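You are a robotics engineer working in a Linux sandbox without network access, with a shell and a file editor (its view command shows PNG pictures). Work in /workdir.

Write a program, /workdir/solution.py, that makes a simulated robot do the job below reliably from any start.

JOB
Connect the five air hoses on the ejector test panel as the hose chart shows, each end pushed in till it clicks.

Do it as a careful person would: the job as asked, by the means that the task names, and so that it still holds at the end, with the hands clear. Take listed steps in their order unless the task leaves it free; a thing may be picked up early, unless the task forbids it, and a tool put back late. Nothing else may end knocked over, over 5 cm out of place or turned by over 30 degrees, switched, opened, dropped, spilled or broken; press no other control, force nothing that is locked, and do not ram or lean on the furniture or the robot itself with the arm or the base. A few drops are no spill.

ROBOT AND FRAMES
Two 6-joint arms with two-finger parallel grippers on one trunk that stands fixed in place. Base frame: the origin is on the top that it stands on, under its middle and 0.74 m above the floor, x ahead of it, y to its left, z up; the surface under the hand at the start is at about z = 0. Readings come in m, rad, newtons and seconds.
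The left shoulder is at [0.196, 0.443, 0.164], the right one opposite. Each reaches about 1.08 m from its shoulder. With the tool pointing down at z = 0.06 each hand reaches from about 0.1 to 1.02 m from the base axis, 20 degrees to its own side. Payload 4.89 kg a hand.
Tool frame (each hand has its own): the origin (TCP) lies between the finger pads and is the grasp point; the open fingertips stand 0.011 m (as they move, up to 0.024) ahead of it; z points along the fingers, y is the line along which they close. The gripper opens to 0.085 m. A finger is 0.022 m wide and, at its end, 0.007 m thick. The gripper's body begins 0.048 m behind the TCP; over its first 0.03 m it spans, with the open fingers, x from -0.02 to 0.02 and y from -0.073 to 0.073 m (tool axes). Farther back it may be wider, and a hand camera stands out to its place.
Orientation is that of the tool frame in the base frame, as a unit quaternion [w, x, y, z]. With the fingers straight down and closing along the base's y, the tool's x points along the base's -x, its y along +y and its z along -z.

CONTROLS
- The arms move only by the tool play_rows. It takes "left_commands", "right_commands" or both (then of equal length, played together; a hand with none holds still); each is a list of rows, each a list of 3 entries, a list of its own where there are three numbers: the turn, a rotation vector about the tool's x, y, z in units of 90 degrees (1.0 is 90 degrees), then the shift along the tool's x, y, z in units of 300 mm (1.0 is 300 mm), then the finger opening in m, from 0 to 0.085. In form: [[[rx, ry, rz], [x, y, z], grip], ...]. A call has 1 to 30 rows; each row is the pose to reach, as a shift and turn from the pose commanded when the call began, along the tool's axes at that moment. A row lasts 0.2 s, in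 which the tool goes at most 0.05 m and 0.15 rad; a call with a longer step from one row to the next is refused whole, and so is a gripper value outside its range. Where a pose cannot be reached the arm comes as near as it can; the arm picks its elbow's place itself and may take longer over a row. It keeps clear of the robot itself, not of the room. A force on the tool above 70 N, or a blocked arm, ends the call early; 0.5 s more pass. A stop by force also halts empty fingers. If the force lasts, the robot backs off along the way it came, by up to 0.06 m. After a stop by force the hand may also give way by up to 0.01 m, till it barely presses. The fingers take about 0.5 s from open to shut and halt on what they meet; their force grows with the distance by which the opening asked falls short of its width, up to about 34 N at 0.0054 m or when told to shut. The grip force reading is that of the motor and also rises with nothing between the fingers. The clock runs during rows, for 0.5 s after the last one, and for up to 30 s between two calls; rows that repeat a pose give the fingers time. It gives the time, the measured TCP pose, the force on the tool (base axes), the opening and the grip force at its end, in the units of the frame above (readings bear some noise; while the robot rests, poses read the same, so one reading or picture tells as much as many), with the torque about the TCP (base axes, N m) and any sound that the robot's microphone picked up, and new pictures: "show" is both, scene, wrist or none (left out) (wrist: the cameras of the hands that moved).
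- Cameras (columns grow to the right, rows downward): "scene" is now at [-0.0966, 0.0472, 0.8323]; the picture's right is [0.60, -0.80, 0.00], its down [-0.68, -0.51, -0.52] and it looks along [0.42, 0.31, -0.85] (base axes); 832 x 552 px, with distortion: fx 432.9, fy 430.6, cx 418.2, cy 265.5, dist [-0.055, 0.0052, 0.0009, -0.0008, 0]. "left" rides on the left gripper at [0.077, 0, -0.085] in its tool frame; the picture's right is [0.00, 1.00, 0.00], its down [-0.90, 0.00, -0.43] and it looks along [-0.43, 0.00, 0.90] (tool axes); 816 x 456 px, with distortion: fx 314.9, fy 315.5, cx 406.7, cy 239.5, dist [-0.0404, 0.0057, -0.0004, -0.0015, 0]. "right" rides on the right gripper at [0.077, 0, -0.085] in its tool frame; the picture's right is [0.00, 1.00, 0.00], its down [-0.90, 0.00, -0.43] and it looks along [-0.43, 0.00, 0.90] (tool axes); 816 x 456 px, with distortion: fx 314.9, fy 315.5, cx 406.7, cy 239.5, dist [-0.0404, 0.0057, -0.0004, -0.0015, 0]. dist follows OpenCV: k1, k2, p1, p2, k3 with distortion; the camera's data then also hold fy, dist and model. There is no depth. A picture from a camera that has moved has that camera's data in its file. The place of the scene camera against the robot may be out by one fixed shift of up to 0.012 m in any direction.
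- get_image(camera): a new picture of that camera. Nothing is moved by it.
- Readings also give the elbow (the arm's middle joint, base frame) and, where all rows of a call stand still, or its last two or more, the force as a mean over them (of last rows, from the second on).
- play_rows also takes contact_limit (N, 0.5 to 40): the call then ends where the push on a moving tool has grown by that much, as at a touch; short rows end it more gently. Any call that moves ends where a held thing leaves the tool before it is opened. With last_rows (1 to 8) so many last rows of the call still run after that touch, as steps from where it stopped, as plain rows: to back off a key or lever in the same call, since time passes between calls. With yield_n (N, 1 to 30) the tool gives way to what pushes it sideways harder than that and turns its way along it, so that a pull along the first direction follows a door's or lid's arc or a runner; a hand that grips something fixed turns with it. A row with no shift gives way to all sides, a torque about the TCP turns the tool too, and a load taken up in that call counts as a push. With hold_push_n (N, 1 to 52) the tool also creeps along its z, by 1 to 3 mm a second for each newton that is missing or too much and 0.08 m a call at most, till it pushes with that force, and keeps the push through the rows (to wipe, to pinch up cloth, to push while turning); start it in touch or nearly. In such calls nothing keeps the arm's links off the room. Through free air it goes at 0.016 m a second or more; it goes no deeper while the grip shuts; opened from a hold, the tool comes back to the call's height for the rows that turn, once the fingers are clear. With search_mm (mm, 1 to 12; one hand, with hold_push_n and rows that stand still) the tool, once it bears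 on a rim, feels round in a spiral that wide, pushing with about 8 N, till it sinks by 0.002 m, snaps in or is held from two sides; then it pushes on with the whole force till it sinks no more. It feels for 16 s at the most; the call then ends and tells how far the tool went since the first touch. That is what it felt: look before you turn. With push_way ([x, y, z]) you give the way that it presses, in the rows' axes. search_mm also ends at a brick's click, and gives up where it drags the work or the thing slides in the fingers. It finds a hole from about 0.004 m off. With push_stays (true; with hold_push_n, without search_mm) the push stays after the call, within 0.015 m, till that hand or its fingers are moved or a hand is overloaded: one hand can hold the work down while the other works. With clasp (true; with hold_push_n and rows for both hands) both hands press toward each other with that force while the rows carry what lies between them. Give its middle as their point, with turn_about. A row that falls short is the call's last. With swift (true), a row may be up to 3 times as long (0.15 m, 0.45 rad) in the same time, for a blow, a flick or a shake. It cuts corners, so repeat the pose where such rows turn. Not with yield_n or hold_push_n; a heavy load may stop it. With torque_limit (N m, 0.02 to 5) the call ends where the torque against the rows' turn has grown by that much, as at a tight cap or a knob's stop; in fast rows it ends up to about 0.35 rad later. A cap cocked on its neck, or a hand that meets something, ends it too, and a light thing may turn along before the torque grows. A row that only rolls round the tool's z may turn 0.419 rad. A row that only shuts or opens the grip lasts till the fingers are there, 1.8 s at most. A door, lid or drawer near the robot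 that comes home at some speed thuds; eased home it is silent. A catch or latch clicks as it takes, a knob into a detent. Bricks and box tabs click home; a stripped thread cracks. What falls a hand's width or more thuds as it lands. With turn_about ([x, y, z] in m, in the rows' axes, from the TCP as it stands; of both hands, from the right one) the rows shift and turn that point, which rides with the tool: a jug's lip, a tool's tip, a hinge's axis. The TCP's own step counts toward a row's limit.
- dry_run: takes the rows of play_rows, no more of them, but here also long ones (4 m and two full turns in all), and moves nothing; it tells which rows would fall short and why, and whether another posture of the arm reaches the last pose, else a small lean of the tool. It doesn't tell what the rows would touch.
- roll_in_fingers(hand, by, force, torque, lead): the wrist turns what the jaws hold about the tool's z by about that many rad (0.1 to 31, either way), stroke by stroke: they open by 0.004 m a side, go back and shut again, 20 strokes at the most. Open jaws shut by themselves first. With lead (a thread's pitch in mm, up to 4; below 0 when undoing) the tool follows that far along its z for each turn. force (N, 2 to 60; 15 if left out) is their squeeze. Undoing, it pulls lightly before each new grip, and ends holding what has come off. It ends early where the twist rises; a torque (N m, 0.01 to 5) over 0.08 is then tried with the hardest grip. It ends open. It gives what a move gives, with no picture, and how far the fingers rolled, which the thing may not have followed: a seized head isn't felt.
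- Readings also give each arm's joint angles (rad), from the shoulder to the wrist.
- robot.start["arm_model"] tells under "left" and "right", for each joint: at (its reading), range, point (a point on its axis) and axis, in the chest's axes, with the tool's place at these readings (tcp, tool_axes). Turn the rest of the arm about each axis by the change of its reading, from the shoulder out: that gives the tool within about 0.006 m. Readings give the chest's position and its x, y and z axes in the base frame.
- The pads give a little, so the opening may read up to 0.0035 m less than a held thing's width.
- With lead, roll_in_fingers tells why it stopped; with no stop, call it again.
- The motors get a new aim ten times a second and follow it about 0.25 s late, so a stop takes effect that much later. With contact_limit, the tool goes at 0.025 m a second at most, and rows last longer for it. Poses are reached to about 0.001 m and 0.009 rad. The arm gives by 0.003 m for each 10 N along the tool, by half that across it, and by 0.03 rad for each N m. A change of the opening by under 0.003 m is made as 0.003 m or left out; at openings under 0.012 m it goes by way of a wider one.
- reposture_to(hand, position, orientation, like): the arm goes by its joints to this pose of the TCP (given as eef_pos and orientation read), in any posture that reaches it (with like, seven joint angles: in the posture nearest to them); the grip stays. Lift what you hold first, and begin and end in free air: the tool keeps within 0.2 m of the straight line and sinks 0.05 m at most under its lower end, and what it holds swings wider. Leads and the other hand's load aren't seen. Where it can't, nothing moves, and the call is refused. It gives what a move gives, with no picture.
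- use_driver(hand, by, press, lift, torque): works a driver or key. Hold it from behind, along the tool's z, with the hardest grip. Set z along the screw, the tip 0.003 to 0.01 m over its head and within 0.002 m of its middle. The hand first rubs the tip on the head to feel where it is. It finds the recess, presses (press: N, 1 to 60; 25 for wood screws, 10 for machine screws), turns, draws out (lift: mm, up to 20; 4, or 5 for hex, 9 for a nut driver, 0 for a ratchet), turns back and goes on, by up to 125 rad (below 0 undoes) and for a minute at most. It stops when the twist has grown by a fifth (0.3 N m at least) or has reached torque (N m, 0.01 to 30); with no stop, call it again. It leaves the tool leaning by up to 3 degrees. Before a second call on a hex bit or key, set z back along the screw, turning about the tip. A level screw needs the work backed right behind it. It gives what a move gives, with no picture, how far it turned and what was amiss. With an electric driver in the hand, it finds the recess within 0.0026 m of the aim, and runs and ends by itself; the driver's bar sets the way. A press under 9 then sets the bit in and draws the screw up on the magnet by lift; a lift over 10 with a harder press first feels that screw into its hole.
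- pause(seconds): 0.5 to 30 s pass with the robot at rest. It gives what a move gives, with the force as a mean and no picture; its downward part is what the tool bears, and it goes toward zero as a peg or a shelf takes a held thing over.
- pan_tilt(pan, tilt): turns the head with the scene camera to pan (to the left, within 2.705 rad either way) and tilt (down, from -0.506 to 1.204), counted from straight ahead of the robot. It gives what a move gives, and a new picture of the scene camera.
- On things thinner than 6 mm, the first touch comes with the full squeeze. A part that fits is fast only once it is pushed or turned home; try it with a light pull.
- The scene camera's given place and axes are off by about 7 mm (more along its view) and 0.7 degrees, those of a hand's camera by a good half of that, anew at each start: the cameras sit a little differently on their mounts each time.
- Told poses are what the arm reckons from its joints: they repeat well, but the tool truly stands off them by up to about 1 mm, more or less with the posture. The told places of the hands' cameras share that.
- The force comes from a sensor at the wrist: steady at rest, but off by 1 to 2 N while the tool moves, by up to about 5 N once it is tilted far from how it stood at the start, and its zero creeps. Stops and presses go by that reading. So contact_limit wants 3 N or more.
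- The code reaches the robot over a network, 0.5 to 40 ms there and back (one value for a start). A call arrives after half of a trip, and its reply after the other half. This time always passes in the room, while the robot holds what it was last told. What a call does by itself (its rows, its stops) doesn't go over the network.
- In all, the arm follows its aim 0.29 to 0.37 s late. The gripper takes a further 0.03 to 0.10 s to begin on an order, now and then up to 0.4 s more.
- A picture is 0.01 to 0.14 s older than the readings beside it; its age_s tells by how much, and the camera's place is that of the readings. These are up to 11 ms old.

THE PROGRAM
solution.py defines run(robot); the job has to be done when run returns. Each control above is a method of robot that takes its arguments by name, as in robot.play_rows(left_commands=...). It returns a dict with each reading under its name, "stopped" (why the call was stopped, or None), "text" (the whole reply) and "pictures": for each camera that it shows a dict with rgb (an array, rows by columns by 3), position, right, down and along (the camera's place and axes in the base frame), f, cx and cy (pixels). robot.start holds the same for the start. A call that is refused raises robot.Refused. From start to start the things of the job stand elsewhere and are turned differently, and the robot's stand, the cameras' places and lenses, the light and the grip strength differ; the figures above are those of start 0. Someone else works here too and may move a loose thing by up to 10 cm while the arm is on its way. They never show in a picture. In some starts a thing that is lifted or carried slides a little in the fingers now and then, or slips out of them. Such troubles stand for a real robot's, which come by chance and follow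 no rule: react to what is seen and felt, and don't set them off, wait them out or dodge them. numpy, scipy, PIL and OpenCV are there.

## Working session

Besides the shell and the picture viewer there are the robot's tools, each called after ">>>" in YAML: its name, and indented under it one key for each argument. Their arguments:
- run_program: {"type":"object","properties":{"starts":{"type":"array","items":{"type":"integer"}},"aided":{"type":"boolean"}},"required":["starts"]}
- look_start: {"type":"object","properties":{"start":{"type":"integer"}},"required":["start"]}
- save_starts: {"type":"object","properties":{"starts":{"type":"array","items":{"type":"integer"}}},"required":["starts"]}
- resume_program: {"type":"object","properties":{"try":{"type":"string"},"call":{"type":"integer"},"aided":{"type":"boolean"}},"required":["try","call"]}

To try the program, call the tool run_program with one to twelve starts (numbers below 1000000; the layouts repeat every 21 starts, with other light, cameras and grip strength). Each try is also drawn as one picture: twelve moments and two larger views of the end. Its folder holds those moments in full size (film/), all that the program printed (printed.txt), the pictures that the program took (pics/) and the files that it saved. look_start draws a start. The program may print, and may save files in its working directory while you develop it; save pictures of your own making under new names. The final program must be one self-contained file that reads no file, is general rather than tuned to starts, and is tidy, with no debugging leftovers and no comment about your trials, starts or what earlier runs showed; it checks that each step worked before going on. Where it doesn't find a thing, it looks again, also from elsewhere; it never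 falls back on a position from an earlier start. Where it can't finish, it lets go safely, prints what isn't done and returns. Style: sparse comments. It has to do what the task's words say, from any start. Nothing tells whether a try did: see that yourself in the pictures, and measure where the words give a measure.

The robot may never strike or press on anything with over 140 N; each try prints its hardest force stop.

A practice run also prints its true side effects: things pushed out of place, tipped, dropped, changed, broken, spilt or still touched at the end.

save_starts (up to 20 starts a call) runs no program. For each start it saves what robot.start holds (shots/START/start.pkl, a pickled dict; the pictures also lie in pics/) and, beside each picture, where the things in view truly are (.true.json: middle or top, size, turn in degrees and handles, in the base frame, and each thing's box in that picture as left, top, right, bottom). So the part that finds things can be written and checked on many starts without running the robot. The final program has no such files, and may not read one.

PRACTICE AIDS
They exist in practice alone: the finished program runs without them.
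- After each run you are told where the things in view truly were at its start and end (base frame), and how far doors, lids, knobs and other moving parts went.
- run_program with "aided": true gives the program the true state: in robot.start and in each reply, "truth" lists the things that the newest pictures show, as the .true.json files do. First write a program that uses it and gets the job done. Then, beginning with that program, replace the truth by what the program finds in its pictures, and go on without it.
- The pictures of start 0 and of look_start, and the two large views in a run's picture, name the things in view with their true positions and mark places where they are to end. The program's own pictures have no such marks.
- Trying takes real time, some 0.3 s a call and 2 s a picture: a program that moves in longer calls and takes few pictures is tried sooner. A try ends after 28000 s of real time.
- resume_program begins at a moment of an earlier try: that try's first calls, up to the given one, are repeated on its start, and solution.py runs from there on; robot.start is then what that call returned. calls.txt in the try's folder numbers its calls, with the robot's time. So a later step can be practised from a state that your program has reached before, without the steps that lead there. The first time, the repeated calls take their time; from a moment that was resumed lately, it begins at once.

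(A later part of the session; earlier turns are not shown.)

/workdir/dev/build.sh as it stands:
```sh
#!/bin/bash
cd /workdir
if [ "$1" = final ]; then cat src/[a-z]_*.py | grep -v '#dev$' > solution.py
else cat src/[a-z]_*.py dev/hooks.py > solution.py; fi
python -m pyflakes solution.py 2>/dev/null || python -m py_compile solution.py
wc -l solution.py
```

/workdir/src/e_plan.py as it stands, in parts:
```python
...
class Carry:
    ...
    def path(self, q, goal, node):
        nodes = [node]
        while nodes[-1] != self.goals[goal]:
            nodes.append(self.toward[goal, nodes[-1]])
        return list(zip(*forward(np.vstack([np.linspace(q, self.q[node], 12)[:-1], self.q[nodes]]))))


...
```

>>> run_program:
  starts: [1000,1001,1002,1003,1004,1005,1006,1007,1008,1009,1010,1011]

```text
start 1000: the program ran to its end; ended at 1076 s after 561 calls; force stops 0; side effects: none; picture: runs/046_start1000/film.png
truly, at the start (base frame, m): black hose middle [0.282, 0.698, 0.004]; black hose end middle [0.147, 0.696, 0.007], turned -88.0 degrees; black hose end middle [0.416, 0.705, 0.007], turned -88.0 degrees; blue hose middle [0.364, 0.61, 0.004]; blue hose end middle [0.232, 0.637, 0.006], turned -100.0 degrees; blue hose end middle [0.496, 0.59, 0.006], turned -100.0 degrees; yellow hose middle [0.425, 0.686, 0.004]; yellow hose end middle [0.298, 0.643, 0.007], turned -70.0 degrees; yellow hose end middle [0.551, 0.734, 0.007], turned -70.0 degrees; blue hose middle [0.444, 0.139, 0.004]; blue hose end middle [0.31, 0.13, 0.007], turned -87.0 degrees; blue hose end middle [0.576, 0.164, 0.007], turned -78.0 degrees; yellow hose middle [0.386, 0.142, 0.007]; yellow hose end middle [0.253, 0.158, 0.006], turned -94.0 degrees; yellow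 hose end middle [0.519, 0.125, 0.007], turned -100.0 degrees; yellow cloth middle [0.344, -0.187, 0.021], its own corners [[0.382, -0.146, 0.055], [0.292, -0.112, 0.03], [0.294, -0.246, 0.005], [0.382, -0.28, 0.014]], 29% lying open
truly, at the end (base frame, m): black hose middle [0.379, 0.443, 0.144]; black hose end middle [0.393, 0.488, 0.073], turned 165.0 degrees; black hose end middle [0.37, 0.402, 0.069], turned -166.0 degrees; blue hose middle [0.329, 0.321, 0.136]; blue hose end middle [0.32, 0.379, 0.069], turned 128.0 degrees; blue hose end middle [0.345, 0.267, 0.063], turned -129.0 degrees; yellow hose middle [0.275, 0.322, 0.136]; yellow hose end middle [0.275, 0.267, 0.063], turned 20.0 degrees; yellow hose end middle [0.27, 0.379, 0.07], turned -23.0 degrees; blue hose middle [0.331, 0.483, 0.137]; blue hose end middle [0.32, 0.426, 0.07], turned 68.0 degrees; blue hose end middle [0.345, 0.537, 0.063], turned -64.0 degrees; yellow hose middle [0.272, 0.481, 0.137]; yellow hose end middle [0.27, 0.426, 0.07], turned 56.0 degrees; yellow hose end middle [0.275, 0.537, 0.063], turned -41.0 degrees; yellow cloth middle [0.344, -0.187, 0.021], its own corners [[0.382, -0.146, 0.055], [0.292, -0.112, 0.03], [0.294, -0.246, 0.005], [0.382, -0.28, 0.014]], 29% lying open
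the yellow end clicked in 2B
the yellow end clicked in RIGHT BACK
the yellow end clicked in 1B
the yellow end clicked in LEFT BACK
the blue end clicked in 2A
the blue end clicked in RIGHT OUT
the blue end clicked in 1A
the blue end clicked in LEFT OUT
the black end clicked in AIR
the black end clicked in P
all five hoses are connected

start 1001: the program ran to its end; ended at 1272 s after 682 calls; force stops 0; side effects: none; picture: runs/046_start1001/film.png
truly, at the start (base frame, m): black hose middle [0.378, 0.789, 0.004]; black hose end middle [0.247, 0.815, 0.007], turned -100.0 degrees; black hose end middle [0.511, 0.768, 0.007], turned -100.0 degrees; blue hose middle [0.293, 0.678, 0.004]; blue hose end middle [0.159, 0.67, 0.006], turned -85.0 degrees; blue hose end middle [0.427, 0.693, 0.006], turned -85.0 degrees; yellow hose middle [0.291, 0.744, 0.004]; yellow hose end middle [0.157, 0.745, 0.007], turned -89.0 degrees; yellow hose end middle [0.425, 0.748, 0.007], turned -89.0 degrees; blue hose middle [0.298, 0.136, 0.004]; blue hose end middle [0.164, 0.144, 0.006], turned -92.0 degrees; blue hose end middle [0.432, 0.134, 0.006], turned -92.0 degrees; yellow hose middle [0.359, 0.227, 0.004]; yellow hose end middle [0.226, 0.207, 0.007], turned -80.0 degrees; yellow hose end middle [0.49, 0.253, 0.007], turned -80.0 degrees; yellow cloth middle [0.344, -0.137, 0.021], its own corners [[0.382, -0.096, 0.055], [0.292, -0.062, 0.03], [0.294, -0.196, 0.005], [0.382, -0.23, 0.014]], 29% lying open
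truly, at the end (base frame, m): black hose middle [0.387, 0.494, 0.143]; black hose end middle [0.394, 0.537, 0.073], turned 169.0 degrees; black hose end middle [0.369, 0.453, 0.069], turned 1.0 degrees; blue hose middle [0.339, 0.37, 0.136]; blue hose end middle [0.321, 0.429, 0.07], turned -152.0 degrees; blue hose end middle [0.344, 0.318, 0.064], turned -16.0 degrees; yellow hose middle [0.273, 0.371, 0.136]; yellow hose end middle [0.275, 0.317, 0.063], turned 51.0 degrees; yellow hose end middle [0.27, 0.429, 0.069], turned -63.0 degrees; blue hose middle [0.329, 0.535, 0.137]; blue hose end middle [0.345, 0.588, 0.064], turned 151.0 degrees; blue hose end middle [0.32, 0.476, 0.069], turned -148.0 degrees; yellow hose middle [0.273, 0.532, 0.137]; yellow hose end middle [0.27, 0.476, 0.069], turned 69.0 degrees; yellow hose end middle [0.275, 0.588, 0.064], turned -16.0 degrees; yellow cloth middle [0.344, -0.137, 0.021], its own corners [[0.382, -0.096, 0.055], [0.292, -0.062, 0.03], [0.294, -0.196, 0.005], [0.382, -0.23, 0.014]], 29% lying open
the yellow end clicked in 2B
the yellow end clicked in RIGHT BACK
the yellow end clicked in 1B
the yellow end clicked in LEFT BACK
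the blue end clicked in RIGHT OUT
the blue end clicked in 2A
the blue end clicked in LEFT OUT
the free end of the hose in LEFT OUT cannot be brought to 1A
the blue end clicked in 1A
the blue end clicked in LEFT OUT
the black end clicked in P
the black end clicked in AIR
all five hoses are connected

start 1002: the program ran to its end; ended at 1436 s after 737 calls; force stops 0; side effects: none; picture: runs/046_start1002/film.png
truly, at the start (base frame, m): black hose middle [0.22, 0.78, 0.004]; black hose end middle [0.087, 0.769, 0.006], turned -86.0 degrees; blue hose middle [0.226, 0.697, 0.004]; blue hose end middle [0.092, 0.709, 0.006], turned -94.0 degrees; blue hose end middle [0.36, 0.691, 0.006], turned -94.0 degrees; yellow hose middle [0.313, 0.77, 0.007]; yellow hose end middle [0.198, 0.839, 0.007], turned -116.0 degrees; yellow hose end middle [0.426, 0.696, 0.007], turned -125.0 degrees; blue hose middle [0.205, 0.162, 0.004]; blue hose end middle [0.079, 0.208, 0.006], turned -109.0 degrees; blue hose end middle [0.334, 0.122, 0.006], turned -109.0 degrees; yellow hose middle [0.268, 0.204, 0.004]; yellow hose end middle [0.134, 0.205, 0.007], turned -89.0 degrees; yellow hose end middle [0.403, 0.208, 0.007], turned -89.0 degrees; yellow cloth middle [0.294, -0.137, 0.021], its own corners [[0.333, -0.096, 0.055], [0.243, -0.061, 0.03], [0.244, -0.195, 0.005], [0.332, -0.23, 0.014]], 29% lying open; laundry tray middle [0.226, -0.205, 0.015], turned -90.0 degrees
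truly, at the end (base frame, m): black hose middle [0.34, 0.492, 0.138]; black hose end middle [0.344, 0.538, 0.074], turned -154.0 degrees; black hose end middle [0.318, 0.451, 0.07], turned 18.0 degrees; blue hose middle [0.289, 0.532, 0.137]; blue hose end middle [0.27, 0.476, 0.07], turned -64.0 degrees; blue hose end middle [0.295, 0.588, 0.063], turned 4.0 degrees; yellow hose middle [0.226, 0.531, 0.136]; yellow hose end middle [0.22, 0.477, 0.069], turned 91.0 degrees; yellow hose end middle [0.224, 0.587, 0.063], turned 3.0 degrees; blue hose middle [0.287, 0.373, 0.137]; blue hose end middle [0.294, 0.318, 0.063], turned -71.0 degrees; blue hose end middle [0.271, 0.428, 0.07], turned -58.0 degrees; yellow hose middle [0.22, 0.377, 0.137]; yellow hose end middle [0.221, 0.428, 0.069], turned 46.0 degrees; yellow hose end middle [0.224, 0.318, 0.064], turned 136.0 degrees; yellow cloth middle [0.294, -0.137, 0.021], its own corners [[0.333, -0.096, 0.055], [0.243, -0.061, 0.03], [0.244, -0.195, 0.005], [0.332, -0.23, 0.014]], 29% lying open
the yellow end clicked in LEFT BACK
the yellow end clicked in 1B
the blue end clicked in LEFT OUT
the free end of the hose in LEFT OUT cannot be brought to 1A
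the blue end clicked in 1A
the blue end clicked in LEFT OUT
the black end clicked in P
the black end clicked in AIR
the yellow end clicked in RIGHT BACK
the free end of the hose in RIGHT BACK cannot be brought to 2B
the yellow end clicked in RIGHT BACK
the yellow end clicked in 2B
no blue hose was found within reach
the blue end clicked in RIGHT OUT
the free end of the hose in RIGHT OUT cannot be brought to 2A
the blue end clicked in RIGHT OUT
the blue end clicked in 2A
all five hoses are connected

start 1003: the program ran to its end; ended at 2091 s after 1069 calls; force stops 2, the hardest at 70 N; side effects: none; picture: runs/046_start1003/film.png
truly, at the start (base frame, m): black hose middle [0.468, 0.693, 0.004]; black hose end middle [0.334, 0.688, 0.007], turned -88.0 degrees; black hose end middle [0.601, 0.712, 0.007], turned -81.0 degrees; blue hose middle [0.27, 0.645, 0.004]; blue hose end middle [0.142, 0.684, 0.007], turned -104.0 degrees; blue hose end middle [0.4, 0.609, 0.007], turned -109.0 degrees; yellow hose middle [0.398, 0.707, 0.004]; yellow hose end middle [0.265, 0.691, 0.006], turned -84.0 degrees; yellow hose end middle [0.529, 0.736, 0.006], turned -77.0 degrees; blue hose middle [0.325, 0.101, 0.004]; blue hose end middle [0.196, 0.065, 0.006], turned -73.0 degrees; blue hose end middle [0.453, 0.144, 0.006], turned -73.0 degrees; yellow hose middle [0.378, 0.187, 0.004]; yellow hose end middle [0.248, 0.155, 0.007], turned -75.0 degrees; yellow hose end middle [0.507, 0.225, 0.007], turned -75.0 degrees; yellow cloth middle [0.344, -0.187, 0.021], its own corners [[0.382, -0.146, 0.055], [0.292, -0.112, 0.03], [0.294, -0.246, 0.005], [0.382, -0.28, 0.014]], 29% lying open
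truly, at the end (base frame, m): black hose middle [0.381, 0.44, 0.143]; black hose end middle [0.393, 0.488, 0.074], turned 90.0 degrees; black hose end middle [0.37, 0.403, 0.07], turned -62.0 degrees; blue hose middle [0.337, 0.322, 0.136]; blue hose end middle [0.345, 0.267, 0.063], turned -74.0 degrees; blue hose end middle [0.32, 0.378, 0.069], turned 40.0 degrees; yellow hose middle [0.27, 0.321, 0.137]; yellow hose end middle [0.27, 0.379, 0.07], turned 151.0 degrees; yellow hose end middle [0.275, 0.267, 0.063], turned -142.0 degrees; blue hose middle [0.411, 0.41, 0.031]; blue hose end middle [0.352, 0.525, 0.06], turned -156.0 degrees; blue hose end middle [0.478, 0.297, 0.007], turned -152.0 degrees; yellow hose middle [0.273, 0.482, 0.137]; yellow hose end middle [0.27, 0.426, 0.07], turned 58.0 degrees; yellow hose end middle [0.274, 0.538, 0.063], turned -5.0 degrees; yellow cloth middle [0.344, -0.187, 0.021], its own corners [[0.382, -0.146, 0.055], [0.292, -0.112, 0.03], [0.294, -0.246, 0.005], [0.382, -0.28, 0.014]], 29% lying open
the yellow end clicked in 2B
the yellow end clicked in RIGHT BACK
the yellow end clicked in 1B
the yellow end clicked in LEFT BACK
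the blue end clicked in RIGHT OUT
the blue end clicked in 2A
the blue end did not click in LEFT OUT
the fingers met something on their way to the blue end
the fingers met something on their way to the blue end
the fingers met something on their way to the blue end
the fingers met something on their way to the blue end
the fingers met something on their way to the blue end
the fingers met something on their way to the blue end
the fingers met something on their way to the blue end
held by this end, the black hose would fall out of reach
the black end clicked in P
the free end of the hose in P cannot be brought to AIR
the black end clicked in P
the free end of the hose in P cannot be brought to AIR
the black end clicked in AIR
the free end of the hose in AIR cannot be brought to P
the black end clicked in AIR
the free end of the hose in AIR cannot be brought to P
the black end clicked in AIR
the black end clicked in P
not done: the blue hose from 1A to LEFT OUT

start 1004: the program ran to its end; ended at 1157 s after 586 calls; force stops 0; side effects: none; picture: runs/046_start1004/film.png
truly, at the start (base frame, m): black hose middle [0.384, 0.683, 0.004]; black hose end middle [0.25, 0.697, 0.007], turned -95.0 degrees; black hose end middle [0.518, 0.676, 0.007], turned -94.0 degrees; blue hose middle [0.318, 0.552, 0.004]; blue hose end middle [0.184, 0.56, 0.006], turned -92.0 degrees; blue hose end middle [0.453, 0.55, 0.006], turned -92.0 degrees; yellow hose middle [0.32, 0.657, 0.004]; yellow hose end middle [0.189, 0.683, 0.007], turned -100.0 degrees; yellow hose end middle [0.453, 0.637, 0.007], turned -100.0 degrees; blue hose middle [0.355, 0.039, 0.004]; blue hose end middle [0.222, 0.02, 0.006], turned -81.0 degrees; blue hose end middle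 [0.487, 0.064, 0.006], turned -81.0 degrees; yellow hose middle [0.351, 0.146, 0.004]; yellow hose end middle [0.219, 0.12, 0.007], turned -78.0 degrees; yellow hose end middle [0.482, 0.176, 0.007], turned -78.0 degrees; yellow cloth middle [0.344, -0.237, 0.021], its own corners [[0.382, -0.196, 0.055], [0.292, -0.162, 0.03], [0.294, -0.296, 0.005], [0.382, -0.33, 0.014]], 29% lying open
truly, at the end (base frame, m): black hose middle [0.385, 0.395, 0.143]; black hose end middle [0.394, 0.438, 0.073], turned 177.0 degrees; black hose end middle [0.37, 0.353, 0.069], turned -11.0 degrees; blue hose middle [0.332, 0.273, 0.137]; blue hose end middle [0.344, 0.218, 0.064], turned 148.0 degrees; blue hose end middle [0.321, 0.329, 0.069], turned -14.0 degrees; yellow hose middle [0.272, 0.273, 0.137]; yellow hose end middle [0.275, 0.218, 0.064], turned 22.0 degrees; yellow hose end middle [0.27, 0.329, 0.069], turned -48.0 degrees; blue hose middle [0.332, 0.43, 0.136]; blue hose end middle [0.344, 0.487, 0.063], turned -4.0 degrees; blue hose end middle [0.321, 0.376, 0.07], turned -131.0 degrees; yellow hose middle [0.264, 0.423, 0.134]; yellow hose end middle [0.274, 0.487, 0.064], turned 15.0 degrees; yellow hose end middle [0.271, 0.376, 0.069], turned -99.0 degrees; yellow cloth middle [0.344, -0.237, 0.021], its own corners [[0.382, -0.196, 0.055], [0.292, -0.162, 0.03], [0.294, -0.296, 0.005], [0.382, -0.33, 0.014]], 29% lying open
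the yellow end clicked in 2B
the yellow end clicked in RIGHT BACK
the yellow end clicked in LEFT BACK
the yellow end clicked in 1B
the blue end clicked in RIGHT OUT
the blue end clicked in 2A
the blue end clicked in LEFT OUT
the blue end clicked in 1A
the black end clicked in P
the black end clicked in AIR
all five hoses are connected

start 1005: the program ran to its end; ended at 1178 s after 614 calls; force stops 0; side effects: none; picture: runs/046_start1005/film.png
truly, at the start (base frame, m): black hose middle [0.453, 0.71, 0.004]; black hose end middle [0.319, 0.721, 0.007], turned -93.0 degrees; black hose end middle [0.587, 0.705, 0.007], turned -93.0 degrees; blue hose middle [0.292, 0.641, 0.008]; blue hose end middle [0.163, 0.681, 0.006], turned -105.0 degrees; blue hose end middle [0.422, 0.607, 0.006], turned -106.0 degrees; yellow hose middle [0.301, 0.621, 0.004]; yellow hose end middle [0.175, 0.574, 0.007], turned -71.0 degrees; yellow hose end middle [0.42, 0.682, 0.007], turned -62.0 degrees; blue hose middle [0.29, 0.169, 0.004]; blue hose end middle [0.158, 0.143, 0.006], turned -79.0 degrees; blue hose end middle [0.42, 0.203, 0.006], turned -77.0 degrees; yellow hose middle [0.391, 0.151, 0.006]; yellow hose end middle [0.26, 0.184, 0.007], turned -103.0 degrees; yellow hose end middle [0.522, 0.124, 0.006], turned -102.0 degrees; yellow cloth middle [0.344, -0.187, 0.021], its own corners [[0.382, -0.146, 0.055], [0.292, -0.112, 0.03], [0.294, -0.246, 0.005], [0.382, -0.28, 0.014]], 29% lying open
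truly, at the end (base frame, m): black hose middle [0.382, 0.442, 0.144]; black hose end middle [0.37, 0.402, 0.069], turned 75.0 degrees; black hose end middle [0.392, 0.488, 0.074], turned -19.0 degrees; blue hose middle [0.333, 0.322, 0.137]; blue hose end middle [0.344, 0.268, 0.063], turned 149.0 degrees; blue hose end middle [0.321, 0.379, 0.069], turned -8.0 degrees; yellow hose middle [0.276, 0.322, 0.137]; yellow hose end middle [0.275, 0.267, 0.063], turned 6.0 degrees; yellow hose end middle [0.27, 0.379, 0.07], turned -12.0 degrees; blue hose middle [0.322, 0.475, 0.13]; blue hose end middle [0.345, 0.537, 0.063], turned -10.0 degrees; blue hose end middle [0.321, 0.426, 0.07], turned -79.0 degrees; yellow hose middle [0.27, 0.482, 0.137]; yellow hose end middle [0.275, 0.537, 0.063], turned -177.0 degrees; yellow hose end middle [0.271, 0.426, 0.07], turned -122.0 degrees; yellow cloth middle [0.344, -0.187, 0.021], its own corners [[0.382, -0.146, 0.055], [0.292, -0.112, 0.03], [0.294, -0.246, 0.005], [0.382, -0.28, 0.014]], 29% lying open
the yellow end clicked in 2B
the yellow end clicked in RIGHT BACK
the yellow end clicked in 1B
the yellow end clicked in LEFT BACK
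the blue end clicked in RIGHT OUT
the blue end clicked in 2A
the blue end clicked in LEFT OUT
the blue end clicked in 1A
the black end clicked in AIR
the black end clicked in P
all five hoses are connected

start 1006: the program ran to its end; ended at 1267 s after 662 calls; force stops 0; side effects: none; picture: runs/046_start1006/film.png
truly, at the start (base frame, m): black hose middle [0.312, 0.604, 0.007]; black hose end middle [0.188, 0.553, 0.007], turned 109.0 degrees; black hose end middle [0.438, 0.65, 0.006], turned 112.0 degrees; blue hose middle [0.301, 0.569, 0.004]; blue hose end middle [0.174, 0.612, 0.006], turned -107.0 degrees; blue hose end middle [0.431, 0.534, 0.006], turned -106.0 degrees; yellow hose middle [0.355, 0.66, 0.004]; yellow hose end middle [0.22, 0.663, 0.006], turned -90.0 degrees; yellow hose end middle [0.489, 0.661, 0.006], turned -92.0 degrees; blue hose middle [0.303, 0.103, 0.007]; blue hose end middle [0.197, 0.184, 0.006], turned -128.0 degrees; blue hose end middle [0.421, 0.039, 0.006], turned -118.0 degrees; yellow hose middle [0.281, 0.1, 0.004]; yellow hose end middle [0.152, 0.062, 0.007], turned -73.0 degrees; yellow hose end middle [0.407, 0.145, 0.007], turned -71.0 degrees; yellow cloth middle [0.344, -0.237, 0.021], its own corners [[0.382, -0.196, 0.055], [0.292, -0.162, 0.03], [0.294, -0.296, 0.005], [0.382, -0.33, 0.014]], 29% lying open
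truly, at the end (base frame, m): black hose middle [0.385, 0.397, 0.144]; black hose end middle [0.393, 0.438, 0.074], turned -115.0 degrees; black hose end middle [0.37, 0.352, 0.07], turned 86.0 degrees; blue hose middle [0.337, 0.272, 0.136]; blue hose end middle [0.345, 0.217, 0.063], turned -52.0 degrees; blue hose end middle [0.32, 0.328, 0.07], turned 27.0 degrees; yellow hose middle [0.273, 0.272, 0.137]; yellow hose end middle [0.275, 0.218, 0.064], turned 13.0 degrees; yellow hose end middle [0.27, 0.329, 0.069], turned -38.0 degrees; blue hose middle [0.334, 0.431, 0.137]; blue hose end middle [0.344, 0.487, 0.063], turned 130.0 degrees; blue hose end middle [0.321, 0.377, 0.07], turned 103.0 degrees; yellow hose middle [0.265, 0.422, 0.13]; yellow hose end middle [0.275, 0.487, 0.063], turned 13.0 degrees; yellow hose end middle [0.271, 0.377, 0.069], turned -77.0 degrees; yellow cloth middle [0.344, -0.237, 0.021], its own corners [[0.382, -0.196, 0.055], [0.292, -0.162, 0.03], [0.294, -0.296, 0.005], [0.382, -0.33, 0.014]], 29% lying open
the yellow end clicked in 2B
the yellow end clicked in RIGHT BACK
the yellow end clicked in LEFT BACK
the yellow end clicked in 1B
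the blue end clicked in RIGHT OUT
the blue end clicked in 2A
the blue end clicked in LEFT OUT
the blue end clicked in 1A
the black end is not where it was seen
the black end clicked in P
the black end clicked in AIR
all five hoses are connected

start 1007: the program ran to its end; ended at 1336 s after 708 calls; force stops 0; side effects: none; picture: runs/046_start1007/film.png
truly, at the start (base frame, m): black hose middle [0.4, 0.782, 0.004]; black hose end middle [0.267, 0.799, 0.007], turned -96.0 degrees; black hose end middle [0.534, 0.771, 0.007], turned -96.0 degrees; blue hose middle [0.26, 0.657, 0.007]; blue hose end middle [0.39, 0.621, 0.012], turned -107.0 degrees; yellow hose middle [0.361, 0.713, 0.004]; yellow hose end middle [0.23, 0.744, 0.006], turned -100.0 degrees; yellow hose end middle [0.491, 0.68, 0.006], turned -107.0 degrees; blue hose middle [0.361, 0.138, 0.004]; blue hose end middle [0.229, 0.162, 0.006], turned -99.0 degrees; blue hose end middle [0.494, 0.12, 0.006], turned -99.0 degrees; yellow hose middle [0.306, 0.231, 0.004]; yellow hose end middle [0.438, 0.254, 0.007], turned -81.0 degrees; hose chart middle [0.597, 0.435, 0.133], turned -90.0 degrees; yellow cloth middle [0.294, -0.137, 0.021], its own corners [[0.333, -0.096, 0.055], [0.243, -0.061, 0.03], [0.244, -0.195, 0.005], [0.333, -0.23, 0.014]], 29% lying open; laundry tray middle [0.226, -0.205, 0.015], turned -90.0 degrees
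truly, at the end (base frame, m): black hose middle [0.336, 0.493, 0.143]; black hose end middle [0.32, 0.452, 0.069], turned 9.0 degrees; black hose end middle [0.343, 0.538, 0.073], turned -2.0 degrees; blue hose middle [0.29, 0.529, 0.135]; blue hose end middle [0.295, 0.587, 0.063], turned -88.0 degrees; blue hose end middle [0.269, 0.477, 0.069], turned -30.0 degrees; yellow hose middle [0.222, 0.544, 0.129]; yellow hose end middle [0.225, 0.589, 0.063], turned -108.0 degrees; yellow hose end middle [0.22, 0.477, 0.069], turned -141.0 degrees; blue hose middle [0.28, 0.376, 0.137]; blue hose end middle [0.294, 0.318, 0.063], turned -40.0 degrees; blue hose end middle [0.271, 0.428, 0.069], turned -144.0 degrees; yellow hose middle [0.224, 0.373, 0.137]; yellow hose end middle [0.224, 0.318, 0.064], turned -29.0 degrees; yellow hose end middle [0.221, 0.428, 0.069], turned -112.0 degrees; yellow cloth middle [0.294, -0.137, 0.021], its own corners [[0.333, -0.096, 0.055], [0.243, -0.061, 0.03], [0.244, -0.195, 0.005], [0.333, -0.23, 0.014]], 29% lying open
the yellow end clicked in LEFT BACK
the yellow hose caught on something
the yellow hose caught on something
the yellow end clicked in LEFT BACK
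the yellow end clicked in 1B
the blue end clicked in 1A
the blue end clicked in LEFT OUT
the black end clicked in AIR
the black end clicked in P
the yellow end clicked in RIGHT BACK
the yellow end clicked in 2B
the blue end clicked in RIGHT OUT
the free end of the hose in RIGHT OUT cannot be brought to 2A
the blue end clicked in RIGHT OUT
the blue end clicked in 2A
all five hoses are connected

start 1008: the program ran to its end; ended at 1040 s after 560 calls; force stops 0; side effects: none; picture: runs/046_start1008/film.png
truly, at the start (base frame, m): black hose middle [0.442, 0.795, 0.004]; black hose end middle [0.309, 0.78, 0.007], turned -82.0 degrees; black hose end middle [0.575, 0.816, 0.007], turned -82.0 degrees; blue hose middle [0.296, 0.665, 0.004]; blue hose end middle [0.163, 0.687, 0.006], turned -98.0 degrees; blue hose end middle [0.429, 0.649, 0.006], turned -98.0 degrees; yellow hose middle [0.45, 0.725, 0.004]; yellow hose end middle [0.316, 0.721, 0.007], turned -87.0 degrees; yellow hose end middle [0.584, 0.735, 0.007], turned -87.0 degrees; blue hose middle [0.377, 0.142, 0.004]; blue hose end middle [0.243, 0.138, 0.006], turned -87.0 degrees; blue hose end middle [0.511, 0.152, 0.006], turned -87.0 degrees; yellow hose middle [0.31, 0.217, 0.004]; yellow hose end middle [0.179, 0.244, 0.007], turned -100.0 degrees; yellow hose end middle [0.443, 0.195, 0.007], turned -100.0 degrees; yellow cloth middle [0.344, -0.137, 0.021], its own corners [[0.382, -0.096, 0.055], [0.292, -0.062, 0.03], [0.294, -0.196, 0.005], [0.382, -0.23, 0.014]], 29% lying open
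truly, at the end (base frame, m): black hose middle [0.378, 0.492, 0.144]; black hose end middle [0.393, 0.538, 0.073], turned 157.0 degrees; black hose end middle [0.37, 0.453, 0.069], turned -127.0 degrees; blue hose middle [0.338, 0.372, 0.136]; blue hose end middle [0.345, 0.317, 0.063], turned -49.0 degrees; blue hose end middle [0.32, 0.428, 0.07], turned 18.0 degrees; yellow hose middle [0.275, 0.535, 0.137]; yellow hose end middle [0.271, 0.476, 0.07], turned 0.0 degrees; yellow hose end middle [0.275, 0.587, 0.063], turned 77.0 degrees; blue hose middle [0.334, 0.532, 0.137]; blue hose end middle [0.344, 0.587, 0.063], turned -6.0 degrees; blue hose end middle [0.321, 0.476, 0.07], turned -156.0 degrees; yellow hose middle [0.276, 0.372, 0.137]; yellow hose end middle [0.274, 0.317, 0.064], turned -34.0 degrees; yellow hose end middle [0.271, 0.429, 0.069], turned -69.0 degrees; yellow cloth middle [0.344, -0.137, 0.021], its own corners [[0.382, -0.096, 0.055], [0.292, -0.062, 0.03], [0.294, -0.196, 0.005], [0.382, -0.23, 0.014]], 29% lying open
the yellow end clicked in 1B
the yellow end clicked in LEFT BACK
the yellow end clicked in RIGHT BACK
the yellow end clicked in 2B
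the blue end clicked in RIGHT OUT
the blue end clicked in 2A
the blue end clicked in LEFT OUT
the blue end clicked in 1A
the black end clicked in AIR
the black end clicked in P
all five hoses are connected

start 1009: the program ran to its end; ended at 1108 s after 565 calls; force stops 0; side effects: none; picture: runs/046_start1009/film.png
truly, at the start (base frame, m): black hose middle [0.263, 0.656, 0.005]; black hose end middle [0.379, 0.723, 0.008], turned 120.0 degrees; blue hose middle [0.267, 0.654, 0.007]; blue hose end middle [0.386, 0.59, 0.006], turned -117.0 degrees; yellow hose middle [0.343, 0.68, 0.009]; yellow hose end middle [0.214, 0.716, 0.007], turned -110.0 degrees; yellow hose end middle [0.475, 0.655, 0.006], turned -101.0 degrees; blue hose middle [0.499, 0.121, 0.004]; blue hose end middle [0.365, 0.121, 0.006], turned -89.0 degrees; blue hose end middle [0.633, 0.129, 0.006], turned -88.0 degrees; yellow hose middle [0.29, 0.132, 0.004]; yellow hose end middle [0.165, 0.18, 0.007], turned -109.0 degrees; yellow hose end middle [0.417, 0.089, 0.007], turned -109.0 degrees; hose chart middle [0.642, 0.402, 0.133], turned -90.0 degrees; yellow cloth middle [0.344, -0.187, 0.021], its own corners [[0.382, -0.146, 0.055], [0.292, -0.112, 0.03], [0.294, -0.246, 0.005], [0.382, -0.28, 0.014]], 29% lying open
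truly, at the end (base frame, m): black hose middle [0.386, 0.445, 0.144]; black hose end middle [0.393, 0.488, 0.073], turned -65.0 degrees; black hose end middle [0.37, 0.402, 0.069], turned 61.0 degrees; blue hose middle [0.32, 0.329, 0.133]; blue hose end middle [0.345, 0.268, 0.063], turned 97.0 degrees; blue hose end middle [0.32, 0.379, 0.07], turned -1.0 degrees; yellow hose middle [0.278, 0.323, 0.136]; yellow hose end middle [0.275, 0.268, 0.063], turned -34.0 degrees; yellow hose end middle [0.27, 0.379, 0.07], turned 39.0 degrees; blue hose middle [0.332, 0.483, 0.137]; blue hose end middle [0.32, 0.426, 0.07], turned 57.0 degrees; blue hose end middle [0.345, 0.537, 0.063], turned -53.0 degrees; yellow hose middle [0.273, 0.481, 0.137]; yellow hose end middle [0.27, 0.426, 0.069], turned 64.0 degrees; yellow hose end middle [0.275, 0.537, 0.063], turned -32.0 degrees; yellow cloth middle [0.344, -0.187, 0.021], its own corners [[0.382, -0.146, 0.055], [0.292, -0.112, 0.03], [0.294, -0.246, 0.005], [0.382, -0.28, 0.014]], 29% lying open
the yellow end clicked in 2B
the yellow end clicked in RIGHT BACK
the yellow end clicked in 1B
the yellow end clicked in LEFT BACK
the blue end clicked in RIGHT OUT
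the blue end clicked in 2A
the blue end clicked in 1A
the blue end clicked in LEFT OUT
the black end clicked in AIR
the black end clicked in P
all five hoses are connected

start 1010: the program ran to its end; ended at 1048 s after 558 calls; force stops 0; side effects: none; picture: runs/046_start1010/film.png
truly, at the start (base frame, m): black hose middle [0.301, 0.689, 0.007]; black hose end middle [0.203, 0.598, 0.007], turned -41.0 degrees; black hose end middle [0.395, 0.786, 0.007], turned -51.0 degrees; blue hose middle [0.444, 0.633, 0.004]; blue hose end middle [0.311, 0.61, 0.006], turned -79.0 degrees; blue hose end middle [0.575, 0.662, 0.006], turned -79.0 degrees; yellow hose middle [0.342, 0.694, 0.004]; yellow hose end middle [0.21, 0.721, 0.007], turned -100.0 degrees; yellow hose end middle [0.474, 0.675, 0.007], turned -99.0 degrees; blue hose middle [0.406, 0.098, 0.004]; blue hose end middle [0.277, 0.136, 0.006], turned -105.0 degrees; blue hose end middle [0.536, 0.067, 0.006], turned -105.0 degrees; yellow hose middle [0.276, 0.198, 0.004]; yellow hose end middle [0.142, 0.199, 0.007], turned -89.0 degrees; yellow hose end middle [0.41, 0.202, 0.007], turned -89.0 degrees; yellow cloth middle [0.344, -0.187, 0.021], its own corners [[0.382, -0.146, 0.055], [0.292, -0.112, 0.03], [0.294, -0.246, 0.005], [0.382, -0.28, 0.014]], 29% lying open
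truly, at the end (base frame, m): black hose middle [0.385, 0.445, 0.144]; black hose end middle [0.393, 0.488, 0.073], turned -60.0 degrees; black hose end middle [0.37, 0.402, 0.07], turned 73.0 degrees; blue hose middle [0.33, 0.321, 0.137]; blue hose end middle [0.32, 0.379, 0.069], turned 147.0 degrees; blue hose end middle [0.345, 0.267, 0.064], turned -103.0 degrees; yellow hose middle [0.274, 0.321, 0.137]; yellow hose end middle [0.275, 0.267, 0.064], turned 10.0 degrees; yellow hose end middle [0.27, 0.379, 0.069], turned -31.0 degrees; blue hose middle [0.335, 0.483, 0.136]; blue hose end middle [0.344, 0.538, 0.063], turned 0.0 degrees; blue hose end middle [0.321, 0.426, 0.069], turned -168.0 degrees; yellow hose middle [0.268, 0.478, 0.135]; yellow hose end middle [0.274, 0.537, 0.063], turned 16.0 degrees; yellow hose end middle [0.271, 0.426, 0.069], turned -114.0 degrees; yellow cloth middle [0.344, -0.187, 0.021], its own corners [[0.382, -0.146, 0.055], [0.292, -0.112, 0.03], [0.294, -0.246, 0.005], [0.382, -0.28, 0.014]], 29% lying open
the yellow end clicked in 2B
the yellow end clicked in RIGHT BACK
the yellow end clicked in LEFT BACK
the yellow end clicked in 1B
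the blue end clicked in 2A
the blue end clicked in RIGHT OUT
the blue end clicked in LEFT OUT
the blue end clicked in 1A
the black end clicked in AIR
the black end clicked in P
all five hoses are connected

start 1011: the program ran to its end; ended at 1140 s after 593 calls; force stops 0; side effects: none; picture: runs/046_start1011/film.png
truly, at the start (base frame, m): black hose middle [0.262, 0.686, 0.005]; black hose end middle [0.393, 0.714, 0.007], turned -81.0 degrees; blue hose middle [0.361, 0.635, 0.004]; blue hose end middle [0.227, 0.633, 0.006], turned -88.0 degrees; blue hose end middle [0.495, 0.643, 0.006], turned -88.0 degrees; yellow hose middle [0.362, 0.707, 0.004]; yellow hose end middle [0.229, 0.728, 0.006], turned -100.0 degrees; yellow hose end middle [0.495, 0.7, 0.006], turned -92.0 degrees; blue hose middle [0.285, 0.148, 0.004]; blue hose end middle [0.418, 0.129, 0.006], turned -98.0 degrees; yellow hose middle [0.338, 0.161, 0.007]; yellow hose end middle [0.204, 0.151, 0.007], turned 90.0 degrees; yellow hose end middle [0.472, 0.166, 0.007], turned 93.0 degrees; hose chart middle [0.642, 0.402, 0.133], turned -90.0 degrees; yellow cloth middle [0.344, -0.187, 0.021], its own corners [[0.382, -0.146, 0.055], [0.292, -0.112, 0.03], [0.294, -0.246, 0.005], [0.382, -0.28, 0.014]], 29% lying open
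truly, at the end (base frame, m): black hose middle [0.386, 0.444, 0.144]; black hose end middle [0.393, 0.488, 0.073], turned -67.0 degrees; black hose end middle [0.37, 0.402, 0.069], turned 106.0 degrees; blue hose middle [0.33, 0.322, 0.136]; blue hose end middle [0.319, 0.379, 0.069], turned 137.0 degrees; blue hose end middle [0.345, 0.268, 0.063], turned -101.0 degrees; yellow hose middle [0.275, 0.321, 0.136]; yellow hose end middle [0.275, 0.267, 0.063], turned 42.0 degrees; yellow hose end middle [0.27, 0.379, 0.069], turned -30.0 degrees; blue hose middle [0.333, 0.481, 0.136]; blue hose end middle [0.344, 0.537, 0.063], turned -7.0 degrees; blue hose end middle [0.321, 0.426, 0.069], turned -138.0 degrees; yellow hose middle [0.275, 0.485, 0.137]; yellow hose end middle [0.275, 0.538, 0.063], turned -85.0 degrees; yellow hose end middle [0.27, 0.426, 0.07], turned 124.0 degrees; yellow cloth middle [0.344, -0.187, 0.021], its own corners [[0.382, -0.146, 0.055], [0.292, -0.112, 0.03], [0.294, -0.246, 0.005], [0.382, -0.28, 0.014]], 29% lying open
the yellow end clicked in 2B
the yellow end clicked in RIGHT BACK
the fingers met something on their way to the yellow end
the yellow end clicked in 1B
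the yellow end clicked in LEFT BACK
the blue end clicked in 2A
the blue end clicked in RIGHT OUT
the blue end clicked in LEFT OUT
the blue end clicked in 1A
the black end clicked in AIR
the black end clicked in P
all five hoses are connected
```

```bash
cd /workdir; ls runs/046_start1003 | head; ls runs/046_start1003/pics | wc -l; head -5 runs/046_start1003/calls.txt | cut -c1-300; grep -n -i "force\|stop" runs/046_start1003/calls.txt | cut -c1-200 | head -30
```

```text
calls.txt
film
film.png
pics
printed.txt
solution.py
496
1 1.6 s play_rows
2 4.7 s play_rows
3 4.7 s get_image
4 8.9 s play_rows
5 8.9 s get_image
```

View /workdir/runs/046_start1003/film.png

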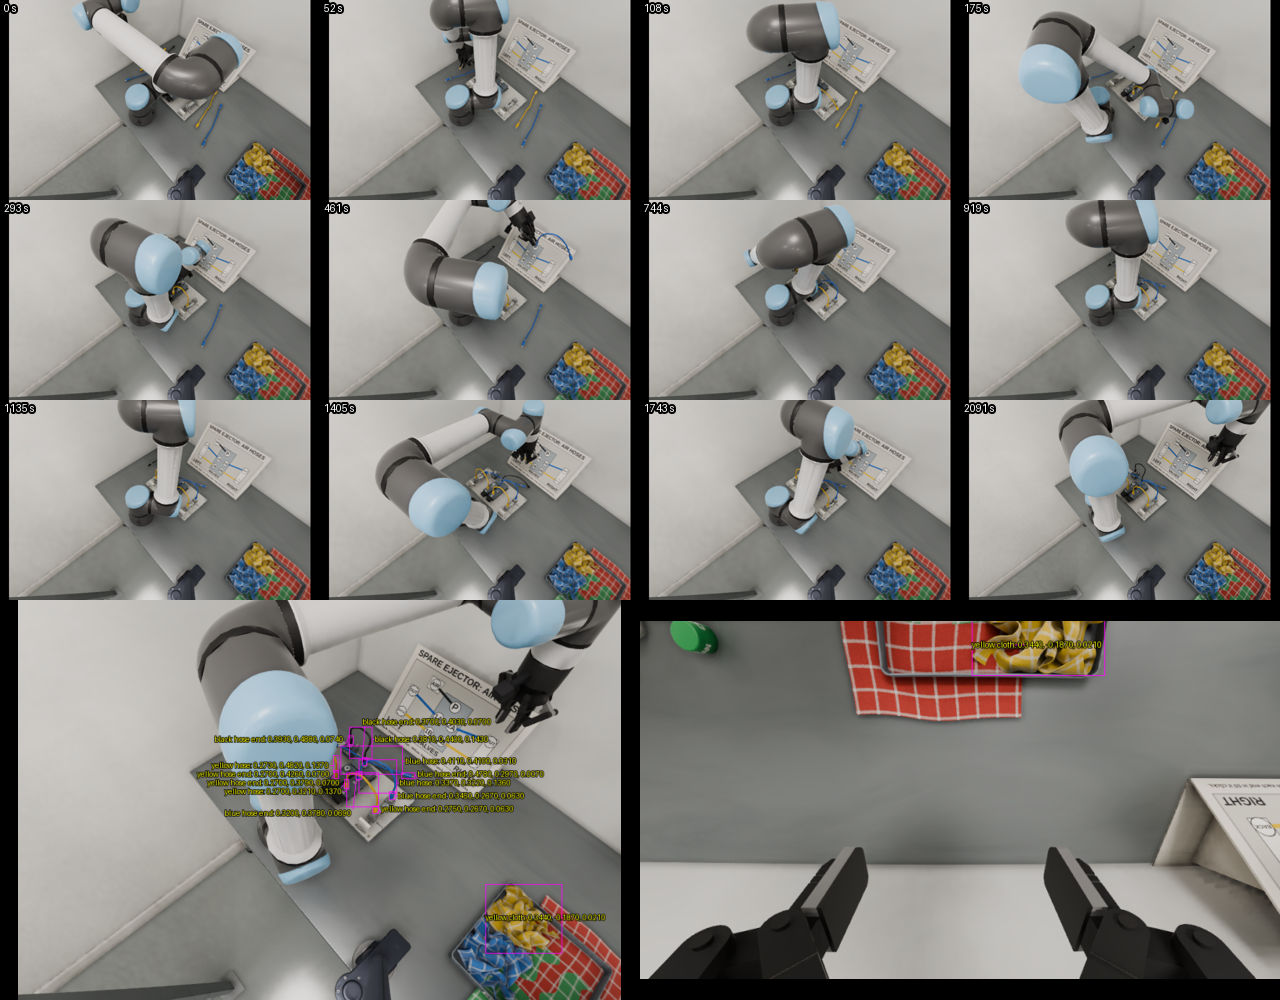

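```bash
cd /workdir; ls runs/046_start1003/pics | head -8; awk '$4=="get_image"{n++; if($2>680&&$2<960) print n, $0}' runs/046_start1003/calls.txt | tr '\n' ';'; dev/build.sh
```

```text
000_left.json
000_left.png
000_right.json
000_right.png
000_scene.json
000_scene.png
003_left.json
003_left.png
90 362 683.3 s get_image;91 364 685.8 s get_image;92 369 703.8 s get_image;93 371 706.5 s get_image;94 373 710.0 s get_image;95 375 712.5 s get_image;96 438 803.2 s get_image;97 440 805.2 s get_image;98 442 807.0 s get_image;99 453 829.3 s get_image;100 455 832.2 s get_image;101 457 834.2 s get_image;102 468 859.0 s get_image;103 470 864.8 s get_image;104 472 870.9 s get_image;105 474 877.0 s get_image;106 476 879.4 s get_image;107 478 881.5 s get_image;108 480 883.3 s get_image;109 490 898.2 s get_image;110 492 904.2 s get_image;111 494 906.5 s get_image;112 496 911.8 s get_image;113 499 920.5 s get_image;114 501 923.4 s get_image;115 503 925.4 s get_image;116 514 949.8 s get_image;117 516 955.7 s get_image;1933 solution.py
```

>>> run_program:
  starts: [1003]
  aided: true

```text
start 1003: the program ran to its end; ended at 1051 s after 579 calls; force stops 0; side effects: none; picture: runs/047_start1003/film.png
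truly, at the start (base frame, m): black hose middle [0.468, 0.693, 0.004]; black hose end middle [0.334, 0.688, 0.007], turned -88.0 degrees; black hose end middle [0.601, 0.712, 0.007], turned -81.0 degrees; blue hose middle [0.27, 0.645, 0.004]; blue hose end middle [0.142, 0.684, 0.007], turned -104.0 degrees; blue hose end middle [0.4, 0.609, 0.007], turned -109.0 degrees; yellow hose middle [0.398, 0.707, 0.004]; yellow hose end middle [0.265, 0.691, 0.006], turned -84.0 degrees; yellow hose end middle [0.529, 0.736, 0.006], turned -77.0 degrees; blue hose middle [0.325, 0.101, 0.004]; blue hose end middle [0.196, 0.065, 0.006], turned -73.0 degrees; blue hose end middle [0.453, 0.144, 0.006], turned -73.0 degrees; yellow hose middle [0.378, 0.187, 0.004]; yellow hose end middle [0.248, 0.155, 0.007], turned -75.0 degrees; yellow hose end middle [0.507, 0.225, 0.007], turned -75.0 degrees; yellow cloth middle [0.344, -0.187, 0.021], its own corners [[0.382, -0.146, 0.055], [0.292, -0.112, 0.03], [0.294, -0.246, 0.005], [0.382, -0.28, 0.014]], 29% lying open
truly, at the end (base frame, m): black hose middle [0.387, 0.443, 0.143]; black hose end middle [0.394, 0.488, 0.074], turned -155.0 degrees; black hose end middle [0.369, 0.403, 0.069], turned -44.0 degrees; blue hose middle [0.336, 0.321, 0.137]; blue hose end middle [0.345, 0.267, 0.063], turned -73.0 degrees; blue hose end middle [0.32, 0.378, 0.07], turned 46.0 degrees; yellow hose middle [0.27, 0.321, 0.137]; yellow hose end middle [0.27, 0.379, 0.07], turned 151.0 degrees; yellow hose end middle [0.275, 0.268, 0.063], turned -144.0 degrees; blue hose middle [0.329, 0.479, 0.136]; blue hose end middle [0.344, 0.537, 0.063], turned -12.0 degrees; blue hose end middle [0.321, 0.426, 0.07], turned -114.0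 degrees; yellow hose middle [0.275, 0.482, 0.137]; yellow hose end middle [0.271, 0.426, 0.07], turned 65.0 degrees; yellow hose end middle [0.275, 0.538, 0.064], turned -24.0 degrees; yellow cloth middle [0.344, -0.187, 0.021], its own corners [[0.382, -0.146, 0.055], [0.292, -0.112, 0.03], [0.294, -0.246, 0.005], [0.382, -0.28, 0.014]], 29% lying open
the yellow end clicked in 2B
the yellow end clicked in RIGHT BACK
the yellow end clicked in 1B
the yellow end clicked in LEFT BACK
the blue end clicked in RIGHT OUT
the blue end clicked in 2A
the blue end clicked in LEFT OUT
the blue end clicked in 1A
the black end clicked in P
the black end clicked in AIR
all five hoses are connected
```

```bash
cd /workdir; python - <<'E'
import cv2, numpy as np
ids=[358,362,364,371,373,375,438,440,442,453]
import os
ims=[]
for i in ids:
    p=f'runs/046_start1003/pics/{i:03d}_left.png'
    if not os.path.exists(p): print('no',i); continue
    im=cv2.imread(p); cv2.putText(im,str(i),(10,30),0,1,(0,0,255),2); ims.append(im)
ims=ims[-8:]
cv2.imwrite('dev/m1.png',np.vstack([np.hstack(ims[i:i+2]) for i in range(0,8,2)]))
E
sed -n 352,440p runs/046_start1003/calls.txt | tr '\n' ';'; cat dev/resume.py
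```

```text
no 358
no 362
no 364
no 371
no 373
no 375
no 438
no 440
no 442
no 453
352 650.8 s play_rows;353 662.7 s play_rows;354 670.5 s play_rows;355 673.1 s play_rows;356 673.1 s get_image;357 675.7 s play_rows;358 675.7 s get_image;359 677.6 s play_rows;360 680.9 s play_rows;361 683.3 s play_rows;362 683.3 s get_image;363 685.8 s play_rows;364 685.8 s get_image;365 689.2 s play_rows;366 695.6 s play_rows;367 701.1 s play_rows;368 703.7 s play_rows;369 703.8 s get_image;370 706.5 s play_rows;371 706.5 s get_image;372 710.0 s play_rows;373 710.0 s get_image;374 712.5 s play_rows;375 712.5 s get_image;376 714.1 s play_rows;377 715.4 s play_rows;378 716.6 s play_rows;379 717.8 s play_rows;380 719.0 s play_rows;381 720.2 s play_rows;382 721.4 s play_rows;383 722.6 s play_rows;384 723.4 s play_rows;385 724.6 s play_rows;386 725.8 s play_rows;387 727.0 s play_rows;388 728.3 s play_rows;389 729.5 s play_rows;390 730.7 s play_rows;391 731.9 s play_rows;392 733.1 s play_rows;393 734.3 s play_rows;394 735.5 s play_rows;395 736.7 s play_rows;396 737.9 s play_rows;397 739.1 s play_rows;398 740.4 s play_rows;399 741.8 s play_rows;400 743.0 s play_rows;401 744.2 s play_rows;402 745.4 s play_rows;403 746.6 s play_rows;404 747.8 s play_rows;405 749.6 s play_rows;406 750.8 s play_rows;407 752.0 s play_rows;408 753.2 s play_rows;409 754.5 s play_rows;410 755.7 s play_rows;411 756.9 s play_rows;412 759.3 s play_rows;413 760.5 s play_rows;414 761.7 s play_rows;415 762.9 s play_rows;416 764.1 s play_rows;417 765.3 s play_rows;418 766.5 s play_rows;419 769.2 s play_rows;420 770.4 s play_rows;421 771.6 s play_rows;422 772.8 s play_rows;423 774.0 s play_rows;424 775.2 s play_rows;425 777.0 s play_rows;426 778.2 s play_rows;427 779.4 s play_rows;428 780.6 s play_rows;429 781.9 s play_rows;430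 783.1 s play_rows;431 784.1 s play_rows;432 785.5 s play_rows;433 787.3 s play_rows;434 793.2 s play_rows;435 794.0 s play_rows;436 800.7 s play_rows;437 803.1 s play_rows;438 803.2 s get_image;439 805.2 s play_rows;440 805.2 s get_image;# usage: resume.py RUN VIEW snippet.py   -> solution.py with the job's state restored
import sys,glob,pickle,base64,subprocess
run,n,snip=sys.argv[1:4]
d=pickle.load(open(glob.glob(f'/workdir/runs/{run}*/v_{int(n):03d}.pkl')[0],'rb'))
st={k:d.get(k) for k in ('mount','origin','yaw','plugged','hoses','hold','limit','latched')}
subprocess.run(['/workdir/dev/build.sh'])
open('/workdir/solution.py','a').write(f'''
import base64
STATE = pickle.loads(base64.b64decode("{base64.b64encode(pickle.dumps(st)).decode()}"))
def run(robot):
    job = Job(robot); arm = job.arm
    arm.room = room = Room(STATE['origin'], STATE['yaw']); arm.mount = STATE['mount']
    job.hoses = [Hose('yellow', ('1B', 'LEFT BACK')), Hose('yellow', ('2B', 'RIGHT BACK')), Hose('blue', ('1A', 'LEFT OUT')), Hose('blue', ('2A', 'RIGHT OUT')), Hose('black', ('P', 'AIR'))]
    room.plugged = STATE['plugged']; job.latched = STATE['latched'] or set(room.plugged)
    room.hoses = {{next(h for h in job.hoses if k == tuple(h) or k in h.ports): v for k, v in STATE['hoses'].items()}}
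    if STATE['limit'] is not None: room.swing_limit = STATE['limit']
    if STATE['hold']: job.hold = Hold(*STATE['hold'])
    arm.grip = 0 if arm.width < 0.015 else LOOSE
'''+''.join('    '+l for l in open(snip)))Traceback (most recent call last):
  File "<stdin>", line 10, in <module>
    return _nx.concatenate(arrs, 1, dtype=dtype, casting=casting)
           ~~~~~~~~~~~~~~~^^^^^^^^^^^^^^^^^^^^^^^^^^^^^^^^^^^^^^^
ValueError: need at least one array to concatenate
```

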